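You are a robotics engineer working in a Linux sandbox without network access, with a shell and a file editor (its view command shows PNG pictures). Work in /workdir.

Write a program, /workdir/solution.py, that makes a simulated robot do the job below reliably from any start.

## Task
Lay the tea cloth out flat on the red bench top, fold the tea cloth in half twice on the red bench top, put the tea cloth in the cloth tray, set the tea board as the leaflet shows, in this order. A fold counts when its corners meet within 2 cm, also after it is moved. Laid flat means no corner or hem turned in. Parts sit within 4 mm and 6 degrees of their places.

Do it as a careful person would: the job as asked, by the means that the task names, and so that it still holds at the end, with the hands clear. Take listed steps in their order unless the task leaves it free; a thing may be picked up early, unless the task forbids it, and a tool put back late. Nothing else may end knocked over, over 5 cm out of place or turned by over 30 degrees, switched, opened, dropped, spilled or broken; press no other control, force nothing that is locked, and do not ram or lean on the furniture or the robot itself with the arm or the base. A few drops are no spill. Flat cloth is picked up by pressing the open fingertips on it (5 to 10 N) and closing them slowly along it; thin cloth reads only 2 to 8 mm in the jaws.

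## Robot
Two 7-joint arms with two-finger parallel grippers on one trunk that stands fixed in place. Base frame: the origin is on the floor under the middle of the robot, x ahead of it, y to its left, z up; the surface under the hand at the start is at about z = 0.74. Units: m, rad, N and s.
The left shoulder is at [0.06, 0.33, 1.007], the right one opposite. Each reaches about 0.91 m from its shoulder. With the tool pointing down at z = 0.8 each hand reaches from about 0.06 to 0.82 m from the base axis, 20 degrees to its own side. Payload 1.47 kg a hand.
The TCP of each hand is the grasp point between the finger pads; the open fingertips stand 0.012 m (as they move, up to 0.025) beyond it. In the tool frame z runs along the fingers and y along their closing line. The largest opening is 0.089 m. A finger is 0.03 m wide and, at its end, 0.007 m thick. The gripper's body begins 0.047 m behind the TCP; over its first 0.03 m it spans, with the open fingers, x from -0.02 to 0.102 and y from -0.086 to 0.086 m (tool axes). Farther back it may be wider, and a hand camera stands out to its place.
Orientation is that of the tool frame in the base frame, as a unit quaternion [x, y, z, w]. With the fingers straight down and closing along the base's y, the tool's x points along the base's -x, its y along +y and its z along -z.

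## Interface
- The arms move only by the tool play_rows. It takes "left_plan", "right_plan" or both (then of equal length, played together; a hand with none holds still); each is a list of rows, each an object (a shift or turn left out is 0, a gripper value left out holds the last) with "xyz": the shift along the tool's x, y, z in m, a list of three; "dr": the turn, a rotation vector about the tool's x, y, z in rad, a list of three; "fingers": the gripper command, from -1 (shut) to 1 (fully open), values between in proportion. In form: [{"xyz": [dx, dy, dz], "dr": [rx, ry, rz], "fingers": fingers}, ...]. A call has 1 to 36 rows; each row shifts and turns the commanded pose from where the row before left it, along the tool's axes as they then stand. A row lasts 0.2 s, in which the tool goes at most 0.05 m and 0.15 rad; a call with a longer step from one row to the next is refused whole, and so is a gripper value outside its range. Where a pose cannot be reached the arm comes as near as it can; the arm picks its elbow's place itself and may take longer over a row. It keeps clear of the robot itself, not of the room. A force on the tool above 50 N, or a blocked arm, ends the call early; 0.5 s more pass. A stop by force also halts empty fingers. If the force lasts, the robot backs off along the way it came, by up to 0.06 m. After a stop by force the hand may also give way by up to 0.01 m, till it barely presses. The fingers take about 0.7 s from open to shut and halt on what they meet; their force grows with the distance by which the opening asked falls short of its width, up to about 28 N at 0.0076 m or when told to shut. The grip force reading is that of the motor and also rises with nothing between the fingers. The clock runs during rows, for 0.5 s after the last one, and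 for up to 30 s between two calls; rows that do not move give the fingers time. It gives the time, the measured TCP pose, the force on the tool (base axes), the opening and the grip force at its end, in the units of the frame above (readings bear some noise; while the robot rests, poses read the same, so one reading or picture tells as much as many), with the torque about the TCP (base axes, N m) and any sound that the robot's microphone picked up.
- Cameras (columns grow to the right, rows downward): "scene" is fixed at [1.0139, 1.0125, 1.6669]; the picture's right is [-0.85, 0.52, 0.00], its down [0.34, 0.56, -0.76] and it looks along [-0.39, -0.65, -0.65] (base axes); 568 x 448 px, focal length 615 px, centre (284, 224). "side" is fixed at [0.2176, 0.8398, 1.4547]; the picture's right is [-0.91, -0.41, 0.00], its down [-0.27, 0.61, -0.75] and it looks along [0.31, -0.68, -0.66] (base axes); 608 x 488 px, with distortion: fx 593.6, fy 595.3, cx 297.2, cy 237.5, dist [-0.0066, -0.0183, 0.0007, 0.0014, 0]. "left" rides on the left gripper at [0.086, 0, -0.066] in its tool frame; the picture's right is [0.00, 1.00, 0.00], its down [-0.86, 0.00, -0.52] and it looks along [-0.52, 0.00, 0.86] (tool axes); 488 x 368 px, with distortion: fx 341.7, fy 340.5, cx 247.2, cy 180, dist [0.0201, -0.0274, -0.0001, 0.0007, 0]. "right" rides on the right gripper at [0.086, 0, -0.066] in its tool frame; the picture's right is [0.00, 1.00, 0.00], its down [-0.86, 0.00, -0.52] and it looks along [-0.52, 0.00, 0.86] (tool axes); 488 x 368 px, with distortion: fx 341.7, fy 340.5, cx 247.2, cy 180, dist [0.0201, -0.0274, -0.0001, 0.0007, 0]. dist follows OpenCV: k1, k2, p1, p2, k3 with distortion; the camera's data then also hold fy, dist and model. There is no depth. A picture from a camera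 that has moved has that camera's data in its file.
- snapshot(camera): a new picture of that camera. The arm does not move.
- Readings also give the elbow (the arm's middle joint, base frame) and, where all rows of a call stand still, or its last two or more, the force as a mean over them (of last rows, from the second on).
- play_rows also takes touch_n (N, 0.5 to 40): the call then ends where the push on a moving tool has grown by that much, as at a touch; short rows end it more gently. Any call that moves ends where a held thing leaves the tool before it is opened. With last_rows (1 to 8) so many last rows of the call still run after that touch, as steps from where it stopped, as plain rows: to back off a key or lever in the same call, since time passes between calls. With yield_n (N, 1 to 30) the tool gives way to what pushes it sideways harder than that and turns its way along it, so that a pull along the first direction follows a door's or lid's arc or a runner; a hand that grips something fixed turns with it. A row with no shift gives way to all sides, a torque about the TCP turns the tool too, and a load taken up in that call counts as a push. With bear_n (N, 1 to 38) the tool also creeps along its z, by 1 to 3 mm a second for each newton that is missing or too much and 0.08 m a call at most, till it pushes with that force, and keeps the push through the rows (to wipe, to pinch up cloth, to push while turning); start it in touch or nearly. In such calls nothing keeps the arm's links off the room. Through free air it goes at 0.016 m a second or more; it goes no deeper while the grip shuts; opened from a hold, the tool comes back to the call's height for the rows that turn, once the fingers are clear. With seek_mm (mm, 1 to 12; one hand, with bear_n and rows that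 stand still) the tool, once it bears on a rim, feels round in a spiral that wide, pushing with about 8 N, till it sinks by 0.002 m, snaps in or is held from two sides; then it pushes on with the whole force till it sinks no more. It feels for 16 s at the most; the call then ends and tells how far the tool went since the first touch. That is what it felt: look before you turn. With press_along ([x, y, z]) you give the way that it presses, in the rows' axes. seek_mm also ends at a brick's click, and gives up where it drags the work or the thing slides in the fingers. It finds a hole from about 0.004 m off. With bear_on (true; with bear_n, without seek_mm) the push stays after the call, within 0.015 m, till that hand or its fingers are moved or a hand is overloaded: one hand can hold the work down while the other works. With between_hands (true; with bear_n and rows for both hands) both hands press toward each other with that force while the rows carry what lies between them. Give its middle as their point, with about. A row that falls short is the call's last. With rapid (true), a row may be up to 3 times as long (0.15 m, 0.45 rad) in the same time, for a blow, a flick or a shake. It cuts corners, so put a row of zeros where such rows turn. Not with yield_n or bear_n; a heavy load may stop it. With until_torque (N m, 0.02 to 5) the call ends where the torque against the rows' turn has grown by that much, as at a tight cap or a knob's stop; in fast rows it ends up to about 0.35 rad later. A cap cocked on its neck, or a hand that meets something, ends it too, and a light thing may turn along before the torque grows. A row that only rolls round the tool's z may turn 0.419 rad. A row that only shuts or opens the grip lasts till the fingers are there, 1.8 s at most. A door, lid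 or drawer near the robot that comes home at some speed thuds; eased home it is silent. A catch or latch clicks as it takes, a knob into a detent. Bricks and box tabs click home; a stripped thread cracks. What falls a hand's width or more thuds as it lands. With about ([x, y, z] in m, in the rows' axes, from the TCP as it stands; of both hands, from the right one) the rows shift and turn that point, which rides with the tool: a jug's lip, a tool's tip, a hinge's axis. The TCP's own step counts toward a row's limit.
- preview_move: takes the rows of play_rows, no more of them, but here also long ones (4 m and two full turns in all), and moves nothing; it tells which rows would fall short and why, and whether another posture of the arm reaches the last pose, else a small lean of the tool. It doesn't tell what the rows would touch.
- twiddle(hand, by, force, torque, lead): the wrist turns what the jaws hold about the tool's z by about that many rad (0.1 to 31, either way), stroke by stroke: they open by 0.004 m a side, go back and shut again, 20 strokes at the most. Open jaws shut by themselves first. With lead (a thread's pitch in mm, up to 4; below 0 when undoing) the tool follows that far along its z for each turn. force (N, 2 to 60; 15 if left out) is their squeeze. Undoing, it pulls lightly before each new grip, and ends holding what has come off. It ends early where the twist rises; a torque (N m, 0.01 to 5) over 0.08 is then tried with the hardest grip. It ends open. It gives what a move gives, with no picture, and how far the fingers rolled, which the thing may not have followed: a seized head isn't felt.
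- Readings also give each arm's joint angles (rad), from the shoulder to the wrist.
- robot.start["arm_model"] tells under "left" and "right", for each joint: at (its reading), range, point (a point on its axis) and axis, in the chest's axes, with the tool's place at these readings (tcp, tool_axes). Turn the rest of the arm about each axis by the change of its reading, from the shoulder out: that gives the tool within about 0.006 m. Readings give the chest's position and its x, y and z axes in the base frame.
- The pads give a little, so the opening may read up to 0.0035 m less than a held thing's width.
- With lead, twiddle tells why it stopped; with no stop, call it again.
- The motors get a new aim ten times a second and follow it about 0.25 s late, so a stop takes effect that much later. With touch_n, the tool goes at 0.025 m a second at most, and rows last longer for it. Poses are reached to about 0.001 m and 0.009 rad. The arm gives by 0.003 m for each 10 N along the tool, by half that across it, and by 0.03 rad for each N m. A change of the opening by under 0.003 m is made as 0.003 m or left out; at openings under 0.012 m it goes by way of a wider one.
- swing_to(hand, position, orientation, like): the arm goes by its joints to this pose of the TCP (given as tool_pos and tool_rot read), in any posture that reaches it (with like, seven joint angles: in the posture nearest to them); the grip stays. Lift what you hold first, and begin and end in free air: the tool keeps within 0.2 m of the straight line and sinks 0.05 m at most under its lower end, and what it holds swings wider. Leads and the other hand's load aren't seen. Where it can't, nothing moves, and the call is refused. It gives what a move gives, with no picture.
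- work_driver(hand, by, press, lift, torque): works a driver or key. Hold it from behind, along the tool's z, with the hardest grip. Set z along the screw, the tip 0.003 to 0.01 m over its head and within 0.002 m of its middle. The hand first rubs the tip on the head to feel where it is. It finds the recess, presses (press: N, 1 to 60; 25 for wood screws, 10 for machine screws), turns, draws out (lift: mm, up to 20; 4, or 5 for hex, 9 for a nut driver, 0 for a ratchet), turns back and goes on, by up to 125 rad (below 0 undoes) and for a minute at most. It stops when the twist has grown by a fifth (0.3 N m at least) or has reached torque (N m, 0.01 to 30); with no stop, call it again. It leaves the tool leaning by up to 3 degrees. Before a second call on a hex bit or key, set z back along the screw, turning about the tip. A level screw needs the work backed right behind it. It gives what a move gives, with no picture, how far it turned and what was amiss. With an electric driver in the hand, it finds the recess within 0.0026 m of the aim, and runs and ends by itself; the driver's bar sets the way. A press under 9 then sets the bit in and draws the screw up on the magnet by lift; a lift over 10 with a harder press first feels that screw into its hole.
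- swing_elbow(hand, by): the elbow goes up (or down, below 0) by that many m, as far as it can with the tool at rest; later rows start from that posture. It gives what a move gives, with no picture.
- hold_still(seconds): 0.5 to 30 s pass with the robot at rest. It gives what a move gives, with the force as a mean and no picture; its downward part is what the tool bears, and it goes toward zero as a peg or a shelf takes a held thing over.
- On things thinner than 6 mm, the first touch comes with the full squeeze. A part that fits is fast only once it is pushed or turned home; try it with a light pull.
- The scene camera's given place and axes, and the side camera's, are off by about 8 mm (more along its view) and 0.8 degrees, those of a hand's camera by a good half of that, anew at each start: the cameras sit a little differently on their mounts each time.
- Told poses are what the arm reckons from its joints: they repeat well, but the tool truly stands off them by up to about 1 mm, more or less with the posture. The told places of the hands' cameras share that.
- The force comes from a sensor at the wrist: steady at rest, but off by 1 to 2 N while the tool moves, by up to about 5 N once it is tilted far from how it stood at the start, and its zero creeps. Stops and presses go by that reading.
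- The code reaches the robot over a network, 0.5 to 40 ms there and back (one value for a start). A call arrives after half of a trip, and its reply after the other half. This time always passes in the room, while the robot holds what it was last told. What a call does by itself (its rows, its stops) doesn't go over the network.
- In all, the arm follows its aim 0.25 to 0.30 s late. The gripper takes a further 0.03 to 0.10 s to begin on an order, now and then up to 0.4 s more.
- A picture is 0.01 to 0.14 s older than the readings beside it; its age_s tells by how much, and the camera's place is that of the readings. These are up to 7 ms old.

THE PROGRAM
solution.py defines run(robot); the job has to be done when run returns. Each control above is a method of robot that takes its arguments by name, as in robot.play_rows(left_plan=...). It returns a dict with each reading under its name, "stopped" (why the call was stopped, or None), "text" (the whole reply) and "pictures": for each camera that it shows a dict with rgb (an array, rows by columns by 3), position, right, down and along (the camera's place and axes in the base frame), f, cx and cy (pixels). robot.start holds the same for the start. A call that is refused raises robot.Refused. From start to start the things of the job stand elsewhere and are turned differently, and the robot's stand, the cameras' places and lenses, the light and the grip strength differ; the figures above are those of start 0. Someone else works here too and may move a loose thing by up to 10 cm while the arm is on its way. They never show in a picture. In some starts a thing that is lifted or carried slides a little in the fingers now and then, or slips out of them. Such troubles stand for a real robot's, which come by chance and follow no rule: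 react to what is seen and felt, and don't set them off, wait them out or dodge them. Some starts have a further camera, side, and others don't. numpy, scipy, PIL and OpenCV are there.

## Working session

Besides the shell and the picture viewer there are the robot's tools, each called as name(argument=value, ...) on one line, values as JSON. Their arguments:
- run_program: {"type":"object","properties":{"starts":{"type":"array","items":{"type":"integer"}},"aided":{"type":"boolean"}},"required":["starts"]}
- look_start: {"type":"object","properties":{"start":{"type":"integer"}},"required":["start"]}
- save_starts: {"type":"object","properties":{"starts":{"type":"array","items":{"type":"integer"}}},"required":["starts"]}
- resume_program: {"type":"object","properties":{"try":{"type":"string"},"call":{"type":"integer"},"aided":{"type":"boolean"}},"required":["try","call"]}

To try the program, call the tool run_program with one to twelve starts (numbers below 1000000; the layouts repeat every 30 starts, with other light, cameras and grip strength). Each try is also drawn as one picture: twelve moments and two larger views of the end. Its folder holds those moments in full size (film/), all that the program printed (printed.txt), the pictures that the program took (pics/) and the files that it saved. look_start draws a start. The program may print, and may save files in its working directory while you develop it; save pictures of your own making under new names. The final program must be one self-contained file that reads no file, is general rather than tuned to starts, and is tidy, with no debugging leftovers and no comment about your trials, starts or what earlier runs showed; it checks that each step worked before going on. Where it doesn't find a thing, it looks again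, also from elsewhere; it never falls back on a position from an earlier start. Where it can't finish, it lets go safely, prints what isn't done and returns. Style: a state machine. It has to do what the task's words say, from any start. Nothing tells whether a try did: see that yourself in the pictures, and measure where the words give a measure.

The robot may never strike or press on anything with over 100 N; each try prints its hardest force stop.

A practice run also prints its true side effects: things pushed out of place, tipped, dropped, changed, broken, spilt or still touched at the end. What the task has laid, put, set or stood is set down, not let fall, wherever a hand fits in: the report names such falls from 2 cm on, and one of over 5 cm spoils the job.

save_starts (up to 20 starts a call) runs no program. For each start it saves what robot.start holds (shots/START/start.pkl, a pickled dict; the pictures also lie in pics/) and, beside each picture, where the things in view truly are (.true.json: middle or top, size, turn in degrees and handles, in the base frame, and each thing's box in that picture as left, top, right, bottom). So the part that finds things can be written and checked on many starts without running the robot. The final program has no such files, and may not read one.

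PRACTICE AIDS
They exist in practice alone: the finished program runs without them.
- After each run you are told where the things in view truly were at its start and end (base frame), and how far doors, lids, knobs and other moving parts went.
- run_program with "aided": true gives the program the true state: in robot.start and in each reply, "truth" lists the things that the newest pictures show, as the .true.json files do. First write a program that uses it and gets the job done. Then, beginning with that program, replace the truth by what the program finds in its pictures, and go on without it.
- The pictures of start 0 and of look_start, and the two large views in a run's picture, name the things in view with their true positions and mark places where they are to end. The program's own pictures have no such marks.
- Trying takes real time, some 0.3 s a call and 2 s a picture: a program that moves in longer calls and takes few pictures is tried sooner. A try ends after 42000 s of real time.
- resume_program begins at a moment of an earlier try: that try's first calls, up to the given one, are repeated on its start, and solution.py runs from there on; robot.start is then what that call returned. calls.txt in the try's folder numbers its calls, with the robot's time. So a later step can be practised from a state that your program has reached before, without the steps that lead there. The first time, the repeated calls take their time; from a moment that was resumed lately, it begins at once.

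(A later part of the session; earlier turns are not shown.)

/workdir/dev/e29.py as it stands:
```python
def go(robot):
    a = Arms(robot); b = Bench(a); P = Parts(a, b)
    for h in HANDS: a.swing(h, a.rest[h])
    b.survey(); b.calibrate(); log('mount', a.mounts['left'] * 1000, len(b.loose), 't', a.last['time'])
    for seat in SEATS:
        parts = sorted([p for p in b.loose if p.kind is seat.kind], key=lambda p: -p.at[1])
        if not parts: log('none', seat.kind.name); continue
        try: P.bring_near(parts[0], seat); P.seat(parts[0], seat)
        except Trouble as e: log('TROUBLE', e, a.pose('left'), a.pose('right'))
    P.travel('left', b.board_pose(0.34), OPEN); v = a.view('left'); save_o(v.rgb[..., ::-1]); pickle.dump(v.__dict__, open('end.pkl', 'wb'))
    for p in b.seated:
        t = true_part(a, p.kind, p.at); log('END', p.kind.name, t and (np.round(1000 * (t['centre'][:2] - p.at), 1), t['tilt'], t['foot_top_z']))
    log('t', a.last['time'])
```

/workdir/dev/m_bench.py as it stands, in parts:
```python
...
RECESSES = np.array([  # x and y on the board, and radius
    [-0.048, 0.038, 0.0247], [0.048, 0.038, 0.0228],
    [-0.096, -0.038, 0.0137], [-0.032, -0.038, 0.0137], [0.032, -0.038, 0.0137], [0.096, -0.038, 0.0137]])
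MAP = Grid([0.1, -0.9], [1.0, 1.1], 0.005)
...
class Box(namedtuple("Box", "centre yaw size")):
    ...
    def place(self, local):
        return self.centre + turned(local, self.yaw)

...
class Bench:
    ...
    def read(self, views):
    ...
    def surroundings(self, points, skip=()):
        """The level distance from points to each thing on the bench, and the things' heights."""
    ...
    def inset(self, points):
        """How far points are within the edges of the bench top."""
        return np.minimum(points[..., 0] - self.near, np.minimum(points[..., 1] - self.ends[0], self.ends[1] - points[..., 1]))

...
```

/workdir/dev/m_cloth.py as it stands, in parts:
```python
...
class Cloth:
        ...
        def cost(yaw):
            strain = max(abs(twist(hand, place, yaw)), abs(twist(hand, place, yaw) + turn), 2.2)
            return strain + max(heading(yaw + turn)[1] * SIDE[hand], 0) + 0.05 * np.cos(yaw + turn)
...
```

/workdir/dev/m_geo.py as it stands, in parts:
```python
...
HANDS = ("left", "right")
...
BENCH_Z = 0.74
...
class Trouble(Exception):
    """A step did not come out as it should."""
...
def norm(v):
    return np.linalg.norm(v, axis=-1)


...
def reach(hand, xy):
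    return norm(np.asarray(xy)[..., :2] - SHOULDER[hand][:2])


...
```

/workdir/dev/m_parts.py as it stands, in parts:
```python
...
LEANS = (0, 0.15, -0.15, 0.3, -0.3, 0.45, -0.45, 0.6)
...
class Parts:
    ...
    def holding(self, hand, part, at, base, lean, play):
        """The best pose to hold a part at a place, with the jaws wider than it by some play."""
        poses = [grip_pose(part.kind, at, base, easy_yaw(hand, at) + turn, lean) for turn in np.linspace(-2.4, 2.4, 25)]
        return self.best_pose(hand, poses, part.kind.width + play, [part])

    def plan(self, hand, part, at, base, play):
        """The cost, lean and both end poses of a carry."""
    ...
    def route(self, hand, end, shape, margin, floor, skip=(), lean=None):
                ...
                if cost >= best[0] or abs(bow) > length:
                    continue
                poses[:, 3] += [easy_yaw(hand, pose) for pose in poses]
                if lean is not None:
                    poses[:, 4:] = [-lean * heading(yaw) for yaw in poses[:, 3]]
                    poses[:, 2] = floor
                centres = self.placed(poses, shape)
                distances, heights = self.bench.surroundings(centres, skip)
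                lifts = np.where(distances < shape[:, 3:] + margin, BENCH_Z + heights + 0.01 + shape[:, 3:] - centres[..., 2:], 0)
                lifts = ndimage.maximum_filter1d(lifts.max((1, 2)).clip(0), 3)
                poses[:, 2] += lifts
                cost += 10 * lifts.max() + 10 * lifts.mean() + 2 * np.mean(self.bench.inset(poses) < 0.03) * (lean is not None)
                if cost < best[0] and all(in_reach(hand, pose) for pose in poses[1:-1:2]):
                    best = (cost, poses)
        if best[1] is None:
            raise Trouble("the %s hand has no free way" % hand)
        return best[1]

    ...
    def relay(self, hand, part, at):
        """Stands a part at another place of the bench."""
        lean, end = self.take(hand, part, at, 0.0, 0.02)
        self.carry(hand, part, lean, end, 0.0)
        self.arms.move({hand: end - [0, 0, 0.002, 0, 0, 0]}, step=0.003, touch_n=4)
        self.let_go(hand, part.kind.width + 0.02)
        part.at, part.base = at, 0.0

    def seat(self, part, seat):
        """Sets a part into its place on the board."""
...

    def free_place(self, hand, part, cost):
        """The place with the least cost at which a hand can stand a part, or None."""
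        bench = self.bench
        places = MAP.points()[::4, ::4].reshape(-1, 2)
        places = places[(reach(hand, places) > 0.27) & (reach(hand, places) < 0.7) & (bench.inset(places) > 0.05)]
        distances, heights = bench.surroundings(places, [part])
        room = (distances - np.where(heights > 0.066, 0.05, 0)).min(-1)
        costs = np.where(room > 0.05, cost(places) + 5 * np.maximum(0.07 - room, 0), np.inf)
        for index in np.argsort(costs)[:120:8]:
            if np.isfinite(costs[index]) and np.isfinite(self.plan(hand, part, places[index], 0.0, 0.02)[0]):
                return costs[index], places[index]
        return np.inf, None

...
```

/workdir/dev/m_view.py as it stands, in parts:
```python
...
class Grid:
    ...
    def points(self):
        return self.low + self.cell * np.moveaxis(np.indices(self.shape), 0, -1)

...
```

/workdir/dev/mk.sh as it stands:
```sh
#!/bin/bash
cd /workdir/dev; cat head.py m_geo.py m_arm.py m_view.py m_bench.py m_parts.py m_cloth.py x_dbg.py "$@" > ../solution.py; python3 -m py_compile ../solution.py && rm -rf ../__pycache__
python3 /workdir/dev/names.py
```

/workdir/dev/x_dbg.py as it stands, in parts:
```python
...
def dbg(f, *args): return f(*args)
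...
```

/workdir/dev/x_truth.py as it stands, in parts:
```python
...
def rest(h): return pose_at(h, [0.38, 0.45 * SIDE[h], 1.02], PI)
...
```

```bash
cd /workdir; python3 - <<'E'
s=open('dev/m_parts.py').read()
s=s.replace('''                lifts = np.where(distances < shape[:, 3:] + margin, BENCH_Z + heights + 0.01 + shape[:, 3:] - centres[..., 2:], 0)
''','''                room = shape[:, 3:] + margin * (heights < 0.125)
                over = np.sqrt(np.maximum(room ** 2 - distances.clip(0) ** 2, 0))
                lifts = np.where(distances < room, BENCH_Z + heights + over - centres[..., 2:], 0)
''')
old=s[s.index('    def free_place'):]
new='''    def move_aside(self, part, cost):
        """Stands a part at the free place with the least cost, by the hand that does it best."""
        bench = self.bench
        places = MAP.points()[::4, ::4].reshape(-1, 2)
        places = places[bench.inset(places) > 0.05]
        distances, heights = bench.surroundings(places, [part])
        room = (distances - np.where(heights > 0.066, 0.05, 0)).min(-1)
        costs = np.where(room > 0.05, cost(places) + 5 * np.maximum(0.07 - room, 0), np.inf)
        best = (np.inf, None, None)
        for hand in HANDS:
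            if any(np.isfinite(self.holding(hand, part, part.at, part.base, lean, 0.02)[0]) for lean in LEANS):
                own = np.where(abs(reach(hand, places) - 0.485) < 0.215, costs, np.inf)
                for index in np.argsort(own)[:120:8]:
                    if own[index] < best[0]:
                        effort = self.plan(hand, part, places[index], 0.0, 0.02)[0]
                        best = min(best, (own[index] + effort, hand, places[index]), key=lambda option: option[0])
                        if np.isfinite(effort):
                            break
        if best[1] is None:
            raise Trouble("the %s cannot be moved" % part.kind.name)
        dbg(log, "relay", part.kind.name, best[1], part.at, best[2])
        self.relay(best[1], part, best[2])

    def bring_near(self, part, seat):
        """Hands a part on along the bench till the left hand can take it to the board."""
        at = self.bench.board.place(RECESSES[seat.recess, :2])
        for _ in range(3):
            if reach("left", part.at) < 0.7 and np.isfinite(self.plan("left", part, at, seat.base, 0.008)[0]):
                return
            self.move_aside(part, lambda places: norm(places - part.at) + 10 * np.maximum(abs(reach("left", places) - 0.48) - 0.14, 0)
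                            + 10 * np.maximum(self.arms.rest["right"][1] + 0.33 - places[:, 1], 0))
        raise Trouble("the %s is out of reach" % part.kind.name)
'''
s=s.replace(old,new)
open('dev/m_parts.py','w').write(s)
E
dev/mk.sh e29.py; python3 dev/mock2.py 123 149 | grep -v "SEAT\|END\|mount\|^t " | grep -v "lean .00"
```

```text
   carry 39 top .022 w .056999999999999995
relay strainer right [ .6   -.189] [ .42 -.12]
   carry 16 top .000 w .056999999999999995
   carry 55 top .076 w .056999999999999995
   carry 37 top .087 w .016000000000000004
relay caddy right [ .692 -.094] [.52 .08]
   carry 20 top .000 w .043
   carry 35 top .022 w .043
   carry 52 top .023 w .043
   carry 48 top .022 w .043
   carry 50 top .022 w .043
   carry 48 top .022 w .043
123 calls 130 time 282.6999999999999 cpu 9.475375175476074
relay pot right [ .502 -.352] [ .34 -.14]
   carry 21 top .038 w .056999999999999995
   carry 33 top .022 w .056999999999999995
relay strainer right [ .645 -.434] [ .34 -.14]
   carry 32 top .038 w .056999999999999995
   carry 33 top .076 w .056999999999999995
relay lid right [ .499 -.503] [ .34 -.14]
   carry 30 top .038 w .016000000000000004
   carry 33 top .087 w .016000000000000004
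relay caddy right [ .383 -.377] [ .34 -.14]
   carry 20 top .000 w .043
   carry 26 top .022 w .043
   carry 25 top .023 w .043
   carry 37 top .022 w .043
relay cup right [ .376 -.465] [ .34 -.22]
   carry 20 top .000 w .043
   carry 32 top .022 w .043
relay cup right [ .346 -.615] [ .34 -.22]
   carry 30 top .000 w .043
   carry 28 top .022 w .043
149 calls 169 time 342.59999999999997 cpu 8.567448854446411
```

run_program(starts=[107,135,124,130,123,149], aided=true)

```text
start 107: the program ran to its end; ended at 412 s after 228 calls; force stops 0; side effects: none; picture: runs/073_start107/film.png
truly, at the start (base frame, m): tea cloth middle [0.639, -0.038, 0.757], its own corners [[0.628, 0.06, 0.744], [0.582, -0.018, 0.741], [0.562, -0.111, 0.741], [0.726, -0.059, 0.742]], 25% lying open; red bench top top [0.725, 0.03, 0.74], turned -90.0 degrees; tray top [0.741, 0.363, 0.745], turned -68.0 degrees; tea board middle [0.452, 0.388, 0.751], turned -84.0 degrees; brewing pot middle [0.426, -0.268, 0.771], turned -46.0 degrees; leaf caddy middle [0.632, -0.284, 0.772], turned -25.0 degrees; tasting cup middle [0.408, 0.042, 0.759], turned -174.0 degrees; tasting cup middle [0.751, -0.375, 0.759], turned 174.0 degrees; tasting cup middle [0.415, -0.125, 0.759], turned 65.0 degrees; tasting cup middle [0.552, -0.166, 0.759], turned 52.0 degrees; tea strainer middle [0.56, -0.495, 0.762], turned -150.0 degrees; pot lid middle [0.383, -0.402, 0.755], turned -79.0 degrees
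truly, at the end (base frame, m): tea cloth middle [0.639, -0.038, 0.757], its own corners [[0.628, 0.06, 0.744], [0.582, -0.018, 0.741], [0.562, -0.111, 0.741], [0.726, -0.059, 0.742]], 25% lying open; red bench top top [0.725, 0.03, 0.74], turned -90.0 degrees; tray top [0.741, 0.363, 0.745], turned -68.0 degrees; tea board middle [0.452, 0.388, 0.751], turned -84.0 degrees; brewing pot middle [0.486, 0.441, 0.787], turned 26.0 degrees; leaf caddy middle [0.494, 0.346, 0.784], turned 44.0 degrees; tasting cup middle [0.402, 0.479, 0.771], turned -112.0 degrees; tasting cup middle [0.425, 0.289, 0.771], turned -146.0 degrees; tasting cup middle [0.41, 0.415, 0.771], turned 176.0 degrees; tasting cup middle [0.418, 0.352, 0.771], turned 113.0 degrees; tea strainer middle [0.499, 0.443, 0.826], turned -42.0 degrees; pot lid middle [0.426, -0.266, 0.755], turned -47.0 degrees; cloth tray middle [0.741, 0.363, 0.749], turned -68.0 degrees

start 135: the program ran to its end; ended at 218 s after 133 calls; force stops 0; side effects: none; picture: runs/073_start135/film.png
truly, at the start (base frame, m): tea cloth middle [0.482, 0.211, 0.76], its own corners [[0.463, 0.308, 0.743], [0.443, 0.218, 0.741], [0.44, 0.113, 0.741], [0.557, 0.185, 0.741]], 19% lying open; red bench top top [0.575, 0.23, 0.74], turned -90.0 degrees; tray top [0.516, 0.551, 0.745], turned -94.0 degrees; tea board middle [0.288, 0.514, 0.751], turned -85.0 degrees; brewing pot middle [0.24, 0.064, 0.771], turned -74.0 degrees; leaf caddy middle [0.359, -0.163, 0.772], turned 44.0 degrees; tasting cup middle [0.189, 0.148, 0.759], turned -170.0 degrees; tasting cup middle [0.319, 0.001, 0.759], turned -114.0 degrees; tasting cup middle [0.448, -0.217, 0.759], turned -163.0 degrees; tasting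 cup middle [0.52, 0.097, 0.759], turned 98.0 degrees; tea strainer middle [0.223, -0.05, 0.762], turned 58.0 degrees; pot lid middle [0.441, -0.048, 0.755], turned 89.0 degrees; leaflet middle [0.716, 0.172, 0.873], turned -85.0 degrees; cloth tray middle [0.516, 0.551, 0.749], turned -94.0 degrees
truly, at the end (base frame, m): tea cloth middle [0.482, 0.211, 0.76], its own corners [[0.463, 0.308, 0.743], [0.443, 0.218, 0.741], [0.44, 0.113, 0.741], [0.557, 0.185, 0.741]], 19% lying open; red bench top top [0.575, 0.23, 0.74], turned -90.0 degrees; tray top [0.516, 0.551, 0.745], turned -94.0 degrees; tea board middle [0.288, 0.514, 0.751], turned -85.0 degrees; brewing pot middle [0.322, 0.566, 0.783], turned 18.0 degrees; leaf caddy middle [0.331, 0.47, 0.784], turned 125.0 degrees; tasting cup middle [0.189, 0.148, 0.759], turned -170.0 degrees; tasting cup middle [0.319, 0.001, 0.759], turned -114.0 degrees; tasting cup middle [0.448, -0.217, 0.759], turned -163.0 degrees; tasting cup middle [0.52, 0.097, 0.759], turned 98.0 degrees; tea strainer middle [0.322, 0.567, 0.8], turned 167.0 degrees; pot lid middle [0.322, 0.567, 0.825], turned 175.0 degrees; cloth tray middle [0.516, 0.551, 0.749], turned -94.0 degrees

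start 124: the program ran to its end; ended at 445 s after 243 calls; force stops 0; side effects: none; picture: runs/073_start124/film.png
truly, at the start (base frame, m): tea cloth middle [0.512, -0.081, 0.756], its own corners [[0.51, 0.021, 0.741], [0.454, -0.047, 0.744], [0.437, -0.14, 0.741], [0.605, -0.126, 0.741]], 27% lying open; red bench top top [0.625, -0.07, 0.74], turned -90.0 degrees; tray top [0.699, 0.259, 0.745], turned -92.0 degrees; tea board middle [0.334, 0.207, 0.751], turned 79.0 degrees; brewing pot middle [0.441, -0.252, 0.771], turned -2.0 degrees; leaf caddy middle [0.265, -0.307, 0.772], turned -83.0 degrees; tasting cup middle [0.608, -0.369, 0.759], turned 133.0 degrees; tasting cup middle [0.276, -0.528, 0.759], turned 102.0 degrees; tasting cup middle [0.648, -0.234, 0.759], turned 61.0 degrees; tasting cup middle [0.465, -0.417, 0.759], turned -126.0 degrees; tea strainer middle [0.348, -0.268, 0.762], turned -31.0 degrees; pot lid middle [0.578, -0.532, 0.755], turned 126.0 degrees
truly, at the end (base frame, m): tea cloth middle [0.512, -0.081, 0.756], its own corners [[0.51, 0.021, 0.741], [0.454, -0.047, 0.744], [0.437, -0.14, 0.741], [0.605, -0.126, 0.741]], 27% lying open; red bench top top [0.625, -0.07, 0.74], turned -90.0 degrees; tray top [0.699, 0.259, 0.745], turned -92.0 degrees; tea board middle [0.333, 0.207, 0.751], turned 79.0 degrees; brewing pot middle [0.287, 0.167, 0.783], turned 19.0 degrees; leaf caddy middle [0.304, 0.261, 0.784], turned -49.0 degrees; tasting cup middle [0.365, 0.169, 0.771], turned -119.0 degrees; tasting cup middle [0.388, 0.295, 0.771], turned -89.0 degrees; tasting cup middle [0.348, 0.109, 0.774], turned 73.0 degrees; tasting cup middle [0.376, 0.231, 0.771], turned -89.0 degrees; tea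 strainer middle [0.286, 0.166, 0.8], turned -3.0 degrees; pot lid middle [0.287, 0.167, 0.825], turned -170.0 degrees

start 130: the program ran to its end; ended at 384 s after 204 calls; force stops 0; side effects: none; picture: runs/073_start130/film.png
truly, at the start (base frame, m): tea cloth middle [0.414, 0.09, 0.759], its own corners [[0.393, 0.176, 0.748], [0.357, 0.097, 0.75], [0.357, 0.002, 0.741], [0.526, 0.127, 0.741]], 28% lying open; red bench top top [0.625, 0.13, 0.74], turned -90.0 degrees; tray top [0.687, 0.433, 0.745], turned -117.0 degrees; tea board middle [0.349, 0.358, 0.751], turned 84.0 degrees; brewing pot middle [0.559, -0.043, 0.771], turned 21.0 degrees; leaf caddy middle [0.449, -0.247, 0.772], turned 27.0 degrees; tasting cup middle [0.304, -0.073, 0.759], turned -35.0 degrees; tasting cup middle [0.412, -0.327, 0.759], turned -89.0 degrees; tasting cup middle [0.562, -0.313, 0.759], turned 28.0 degrees; tasting cup middle [0.398, -0.127, 0.759], turned -48.0 degrees; tea strainer middle [0.551, -0.151, 0.762], turned -20.0 degrees; pot lid middle [0.399, -0.043, 0.755], turned -143.0 degrees
truly, at the end (base frame, m): tea cloth middle [0.414, 0.09, 0.759], its own corners [[0.393, 0.176, 0.748], [0.357, 0.097, 0.75], [0.357, 0.002, 0.741], [0.526, 0.127, 0.741]], 28% lying open; red bench top top [0.625, 0.13, 0.74], turned -90.0 degrees; tray top [0.687, 0.433, 0.745], turned -117.0 degrees; tea board middle [0.349, 0.358, 0.751], turned 84.0 degrees; brewing pot middle [0.307, 0.313, 0.783], turned 53.0 degrees; leaf caddy middle [0.315, 0.409, 0.784], turned 116.0 degrees; tasting cup middle [0.377, 0.259, 0.771], turned 11.0 degrees; tasting cup middle [0.396, 0.449, 0.771], turned 34.0 degrees; tasting cup middle [0.389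, 0.386, 0.771], turned 149.0 degrees; tasting cup middle [0.383, 0.322, 0.771], turned 46.0 degrees; tea strainer middle [0.307, 0.313, 0.8], turned 21.0 degrees; pot lid middle [0.307, 0.314, 0.825], turned -54.0 degrees

start 123: the program ran to its end; ended at 380 s after 200 calls; force stops 0; side effects: none; picture: runs/073_start123/film.png
truly, at the start (base frame, m): tea cloth middle [0.581, 0.277, 0.766], its own corners [[0.568, 0.375, 0.744], [0.535, 0.293, 0.751], [0.517, 0.187, 0.741], [0.652, 0.271, 0.741]], 21% lying open; red bench top top [0.675, 0.28, 0.74], turned -90.0 degrees; tray top [0.723, 0.614, 0.745], turned -78.0 degrees; tea board middle [0.407, 0.604, 0.751], turned -90.0 degrees; brewing pot middle [0.487, 0.114, 0.771], turned -87.0 degrees; leaf caddy middle [0.696, -0.099, 0.772], turned -10.0 degrees; tasting cup middle [0.35, -0.161, 0.759], turned -19.0 degrees; tasting cup middle [0.388, -0.045, 0.759], turned 15.0 degrees; tasting cup middle [0.557, -0.007, 0.759], turned 154.0 degrees; tasting cup middle [0.513, -0.114, 0.759], turned -148.0 degrees; tea strainer middle [0.603, -0.194, 0.762], turned 83.0 degrees; pot lid middle [0.392, 0.145, 0.755], turned -109.0 degrees; leaflet middle [0.752, 0.214, 0.873], turned -91.0 degrees
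truly, at the end (base frame, m): tea cloth middle [0.581, 0.277, 0.766], its own corners [[0.568, 0.375, 0.744], [0.535, 0.293, 0.751], [0.517, 0.187, 0.741], [0.652, 0.271, 0.741]], 21% lying open; red bench top top [0.675, 0.28, 0.74], turned -90.0 degrees; tray top [0.723, 0.614, 0.745], turned -78.0 degrees; tea board middle [0.407, 0.604, 0.751], turned -90.0 degrees; brewing pot middle [0.446, 0.653, 0.783], turned -20.0 degrees; leaf caddy middle [0.321, 0.338, 0.772], turned -173.0 degrees; tasting cup middle [0.368, 0.509, 0.771], turned 86.0 degrees; tasting cup middle [0.368, 0.636, 0.771], turned 120.0 degrees; tasting cup middle [0.369, 0.7, 0.771], turned -151.0 degrees; tasting cup middle [0.368, 0.573, 0.771], turned -37.0 degrees; tea strainer middle [0.447, 0.653, 0.8], turned 168.0 degrees; pot lid middle [0.447, 0.654, 0.825], turned -40.0 degrees; cloth tray middle [0.723, 0.614, 0.749], turned -78.0 degrees

start 149: the program ran to its end; ended at 467 s after 252 calls; force stops 0; side effects: none; picture: runs/073_start149/film.png
truly, at the start (base frame, m): tea cloth middle [0.496, -0.135, 0.758], its own corners [[0.48, -0.046, 0.75], [0.439, -0.127, 0.745], [0.437, -0.219, 0.741], [0.611, -0.11, 0.741]], 25% lying open; red bench top top [0.675, -0.12, 0.74], turned -90.0 degrees; tray top [0.731, 0.177, 0.745], turned -99.0 degrees; tea board middle [0.399, 0.239, 0.751], turned -94.0 degrees; brewing pot middle [0.512, -0.354, 0.771], turned 55.0 degrees; leaf caddy middle [0.389, -0.379, 0.772], turned -7.0 degrees; tasting cup middle [0.332, 0.011, 0.759], turned 18.0 degrees; tasting cup middle [0.351, -0.623, 0.759], turned 91.0 degrees; tasting cup middle [0.369, -0.228, 0.759], turned 51.0 degrees; tasting cup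 middle [0.382, -0.469, 0.759], turned 95.0 degrees; tea strainer middle [0.65, -0.438, 0.762], turned 83.0 degrees; pot lid middle [0.503, -0.507, 0.755], turned -164.0 degrees
truly, at the end (base frame, m): tea cloth middle [0.496, -0.135, 0.758], its own corners [[0.48, -0.046, 0.75], [0.439, -0.127, 0.745], [0.437, -0.219, 0.741], [0.611, -0.11, 0.741]], 25% lying open; red bench top top [0.675, -0.12, 0.74], turned -90.0 degrees; tray top [0.731, 0.177, 0.745], turned -99.0 degrees; tea board middle [0.399, 0.239, 0.751], turned -94.0 degrees; brewing pot middle [0.44, 0.283, 0.783], turned 145.0 degrees; leaf caddy middle [0.433, 0.188, 0.784], turned 62.0 degrees; tasting cup middle [0.367, 0.337, 0.771], turned 69.0 degrees; tasting cup middle [0.356, 0.145, 0.771], turned 167.0 degrees; tasting cup middle [0.364, 0.273, 0.771], turned 120.0 degrees; tasting cup middle [0.359, 0.21, 0.771], turned 145.0 degrees; tea strainer middle [0.442, 0.283, 0.8], turned 154.0 degrees; pot lid middle [0.441, 0.284, 0.825], turned -58.0 degrees
```

```bash
cd /workdir; for s in 107 135 124 123; do echo "== $s"; grep -v "carry\|^END" runs/073_start$s/log.txt | sed 's/(array(//; s/)//g' | cut -c1-170; done; for s in 130 149; do grep "SEAT\|TROUB\|SLIP" runs/073_start$s/log.txt; done
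```

```text
== 107
mount [  1.085   .208  -5.262   2.276  -1.561 -12.47 ] 8 t 60.7
  pot [ .426 -.268] seen lean .00 twists .0 .0 [.1 .2] 0 t 70.6
   held [-3.2  .5] 1 [.769 .832] q [-.9  .1  .6  2.4 -.1  .7  .1]
   SEAT pot dz .0057 [ .1  .2 -.9]
relay strainer right [ .562 -.49 ] [ .38 -.2 ]
  strainer [ .562 -.492] seen lean .00 twists .0 .0 [2.  2.8] 0 t 101.2
  strainer [ .38  -.201] seen lean .00 twists .0 .0 [-.3  . ] 0 t 131.1
   held [-2.4  1.3] 0 [.824 .87] q [-1.9 -.7  1.5  2.2  .8  1.1 -.6]
   SEAT strainer dz .0412 [ .1 -.1  .2]
relay lid right [ .385 -.397] [ .38 -.2 ]
  lid [ .385 -.399] seen lean .00 twists .0 .0 [1.5 3.3] 0 t 159.5
  lid [ .379 -.2  ] seen lean .00 twists .0 .0 [ .  -.2] 0 t 187.0
width .0
TROUBLE the grip on the lid is not right [ .379 -.2    .835  2.11  -.003 -.005] [ .4   -.534  1.071 -3.136 -.004 -.002]
relay caddy right [ .633 -.28 ] [ .5  -.08]
  caddy [ .634 -.281] seen lean .00 twists .0 .0 [1.8 3.4] 0 t 206.4
  caddy [ .499 -.082] seen lean .00 twists .0 .0 [-.3 -.5] 0 t 236.0
   held [-1.  -.5] 0 [.771 .835] q [-1.8 -1.2  1.5  2.2  1.3  1.4 -.8]
   SEAT caddy dz -.0030 [.1 .  .2]
  cup [.408 .042] seen lean .00 twists .0 .0 [.1 . ] 0 t 264.8
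   held [.8 .8] 1 [.768 .807] q [-.7 -.   .3  2.6  .   .6 -. ]
   SEAT cup dz -.0025 [-.1 -.2  .3]
  cup [ .415 -.126] seen lean .00 twists .0 .8 [ .1 -.6] 0 t 294.6
   held [-.8 -.3] 0 [.769 .807] q [-.6 -.1  .4  2.6  .1  .6  .7]
   SEAT cup dz -.0011 [ .4 -.1  . ]
  cup [ .552 -.165] seen lean .00 twists -1.0 -.8 [.2 .5] 0 t 327.5
   held [ .2 -.4] 0 [.77 .808] q [-.1 -.1  .   2.6  .   .6 -.8]
   SEAT cup dz -.0029 [-.3 -.1  .8]
relay cup right [ .752 -.369] [ .48 -.12]
  cup [ .752 -.371] seen lean .00 twists .0 .0 [1.5 3.7] 0 t 358.4
  cup [ .478 -.121] seen lean .00 twists .0 -.6 [-.6 -.6] 0 t 388.9
   held [.4 .5] 1 [.769 .808] q [-.4 -.   .6  2.6  .1  .6 -.6]
   SEAT cup dz .0069 [ .2  .  -.6]
t 411.6
== 135
mount [ -2.59   -2.696   3.203   1.32    3.484 -12.31 ] 8 t 54.7
  pot [.239 .065] seen lean .00 twists .2 .0 [-.8  1.2] 0 t 64.7
   held [.8 .9] 0 [.77 .832] q [-.9 -.1  .2  2.7  .   .6 -. ]
   SEAT pot dz .0065 [ .2 -.2  .1]
  strainer [ .222 -.049] seen lean .00 twists .0 .0 [-.7  1.1] 0 t 96.8
   held [-1.5  1.1] 0 [.826 .871] q [-1.1 -.3  .4  2.6  .2  .8 -.1]
   SEAT strainer dz -.0039 [-.1  .2 -.7]
  lid [ .44  -.047] seen lean .00 twists .0 .0 [-1.   1.2] 0 t 132.1
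   held [2.8 1.1] 0 [.836 .867] q [-1.4 -.3  .7  2.6  .3  .8 -.2]
   SEAT lid dz -.0059 [ .1  .  -.5]
  caddy [ .358 -.162] seen lean .00 twists .0 .0 [-.9  .8] 0 t 165.7
   held [3.4 .8] 0 [.769 .834] q [-1.6 -.8  1.2  2.7  .9  1.  -.7]
   SEAT caddy dz .0059 [ .  -.4 -1.1]
SHORT left [ .208  .126  .882  1.983 -.124  .056] [.292 .34  .954 3.099 .208 .235] [-1.335 -2.023 .757 2.803 .983 1.943 -1.047]
TROUBLE the left hand fell short [.292 .34  .954 3.099 .208 .235] [ .402 -.504  1.08  -3.138  .     .   ]
SHORT left [ .208  .126  .882  1.983 -.124  .056] [.292 .338 .954 3.099 .204 .237] [-1.335 -2.021 .759 2.796 .981 1.944 -1.044]
TROUBLE the left hand fell short [.292 .338 .954 3.099 .204 .237] [ .402 -.505  1.08  -3.138  .     .   ]
SHORT left [ .208  .126  .882  1.983 -.124  .056] [.292 .337 .953 3.087 .203 .227] [-1.333 -2.019 .756 2.798 .981 1.951 -1.054]
TROUBLE the left hand fell short [.292 .337 .953 3.087 .203 .227] [ .402 -.504  1.08  -3.138  .     .   ]
SHORT left [ .208  .126  .882  1.983 -.124  .056] [.292 .338 .954 3.091 .209 .228] [-1.333 -2.019 .752 2.803 .983 1.948 -1.054]
TROUBLE the left hand fell short [.292 .338 .954 3.091 .209 .228] [ .401 -.504  1.08  -3.138  .     .   ]
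t 218.0
== 124
mount [  2.875   3.991   .628  -4.763  -1.911 -14.099] 8 t 64.5
  pot [ .44  -.252] seen lean .00 twists .0 .0 [-.5 -.2] 0 t 75.9
   held [.3 .9] 0 [.769 .832] q [-1.6  .6  2.2  2.8 -.7  .8  .5]
   SEAT pot dz -.0025 [.  .4 .6]
  strainer [ .347 -.269] seen lean .00 twists .0 .0 [-.9 -.5] 0 t 105.0
   held [-1.7  .2] 0 [.824 .869] q [-1.8  .7  2.4  2.8 -.6  1.   .5]
   SEAT strainer dz -.0042 [.4 .2 .3]
relay lid right [ .567 -.537] [ .38 -.2 ]
  lid [ .57  -.534] seen lean .00 twists .0 .0 [-8.3 -1.6] 0 t 134.1
  lid [ .386 -.197] seen lean .00 twists .0 .0 [-.8 -.1] 0 t 164.5
   held [-.6 -. ] 0 [.835 .865] q [-1.9  .7  2.5  2.8 -.5  1.   .4]
   SEAT lid dz -.0081 [-.2  .  -.6]
  caddy [ .264 -.307] seen lean .00 twists .0 -.4 [-.7 -.3] 0 t 192.5
   held [-2.6  .8] 0 [.77 .835] q [-2.2  .7  2.3  2.9 -.7  .9  .1]
   SEAT caddy dz -.0022 [.3 .3 .4]
relay cup right [ .638 -.238] [ .38 -.2 ]
  cup [ .642 -.24 ] seen lean .00 twists .0 .0 [-6.1 -5.7] 0 t 223.5
  cup [ .386 -.198] seen lean .00 twists .4 .0 [-1.2 -.5] 0 t 252.6
   held [ 1.4 -.8] 1 [.771 .809] q [-1.7  .1  2.3  2.6 -.1  .6  .1]
   SEAT cup dz .0075 [-.1  .4  .8]
relay cup right [ .597 -.376] [ .38 -.2 ]
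  cup [ .6   -.373] seen lean .00 twists .0 .0 [-7.6 -4.2] 0 t 278.5
  cup [ .386 -.199] seen lean .00 twists .4 1.2 [-1.  -.7] 0 t 307.4
   held [.5 .5] 0 [.77 .808] q [-1.6  .2  2.   2.7 -.4  .6  1.5]
   SEAT cup dz -.0021 [.3 .2 .1]
relay cup right [ .458 -.421] [ .34 -.22]
  cup [ .457 -.42 ] seen lean .00 twists .0 .0 [-8.1 -3.4] 0 t 333.4
  cup [ .346 -.218] seen lean .00 twists .0 -.8 [-.3 -.3] 0 t 361.6
   held [.9 .3] 0 [.771 .809] q [-1.8  .3  2.   2.7 -.5  .6 -.4]
   SEAT cup dz -.0026 [-.5  .5  2.2]
relay cup right [ .264 -.533] [ .32 -.22]
  cup [ .266 -.525] seen lean .00 twists .0 .0 [-9.6  2.6] 0 t 390.0
  cup [ .326 -.218] seen lean .00 twists .0 .8 [-1.  -.7] 0 t 418.9
   held [-1.  -.5] 0 [.771 .809] q [-.9 -.3  1.1  2.7  .5  .6  .4]
   SEAT cup dz -.0023 [.5 .2 .8]
t 445.0
== 123
mount [-1.504 -4.604  .661 -.1   -.374 -3.432] 8 t 55.5
  pot [.488 .113] seen lean .00 twists .0 .0 [ .6 -1.1] 0 t 66.3
   held [-1.1  1.4] 0 [.772 .834] q [-.8  .3  .1  2.1 -.1  .8  . ]
   SEAT pot dz -.0027 [.  .2 .1]
relay strainer right [ .598 -.19 ] [ .42 -.12]
  strainer [ .598 -.191] seen lean .00 twists .0 .0 [-4.9  3.3] 0 t 96.7
  strainer [ .422 -.12 ] seen lean .00 twists .4 .0 [-.2 -1. ] 0 t 125.2
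   held [-2.1 -.1] 0 [.824 .869] q [-2.8 -.5  2.   2.   .5  1.  -.4]
   SEAT strainer dz .0286 [.2 .2 .2]
  lid [.392 .144] seen lean .00 twists .0 .0 [-. -1.] 0 t 159.9
   held [1.  .9] 0 [.834 .865] q [-2.6 -.9  1.7  2.   .9  1.3 -.6]
   SEAT lid dz -.0054 [.  .1 .1]
relay caddy right [ .691 -.095] [.52 .08]
  caddy [ .692 -.096] seen lean .00 twists .0 .0 [-4.5  2.5] 0 t 189.7
  caddy [.523 .08 ] seen lean .00 twists .0 .0 [ .7 -1.2] 0 t 222.8
width .0
TROUBLE the grip on the caddy is not right [ .523  .079  .85   2.644  .005 -.003] [ .403 -.456  1.08  -3.136 -.002 -.   ]
  cup [ .557 -.009] seen lean .00 twists .0 -.4 [ .2 -1.5] 0 t 245.1
   held [-1.3  .7] 0 [.771 .809] q [-2.8 -1.3  1.6  2.1  1.3  1.4 -1.2]
   SEAT cup dz -.0014 [ .  -.1  .2]
  cup [ .388 -.046] seen lean .00 twists .0 .2 [ .1 -.8] 0 t 282.0
   held [-3.9 -.6] 1 [.769 .808] q [-1.   .1  .2  2.4 -.   .6  .2]
   SEAT cup dz -.0022 [.2 .3 .2]
  cup [ .512 -.115] seen lean .00 twists .0 .6 [-.5 -1. ] 0 t 317.4
   held [.3 .5] 1 [.767 .806] q [-.9  .   .2  2.5 -.   .6  .6]
   SEAT cup dz .0065 [-.4 -.2  . ]
  cup [ .35  -.162] seen lean .00 twists .0 .4 [-.2 -1.2] 0 t 352.9
   held [-.6 -.5] 0 [.772 .81] q [-.8 -.1  .3  2.6  .   .6  .4]
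   SEAT cup dz .0062 [-.3 -.3 -.2]
t 379.7
   SEAT pot dz .0025 [.2 .7 .3]
   SEAT strainer dz -.0038 [-.5 -.1  .7]
   SEAT lid dz -.0082 [ .7  .1 -.8]
   SEAT caddy dz -.0018 [.2 .3 .6]
   SEAT cup dz -.0022 [-.5 -.6  .9]
   SEAT cup dz -.0028 [-.5 -.4  .6]
   SEAT cup dz -.0021 [ .4 -1.1  .4]
   SEAT cup dz -.0028 [-.2 -.9 -.1]
   SEAT pot dz -.0035 [.9 .3 . ]
   SEAT strainer dz -.0048 [-.1  .   .4]
   SEAT lid dz -.0080 [ .5  .  -.5]
   SEAT caddy dz -.0024 [ .4  .  -.1]
   SEAT cup dz -.0029 [ .6 -.5  .1]
   SEAT cup dz .0060 [.5 .8 . ]
   SEAT cup dz -.0023 [-.2  .   .3]
   SEAT cup dz -.0031 [ .1 -.5  .1]
```

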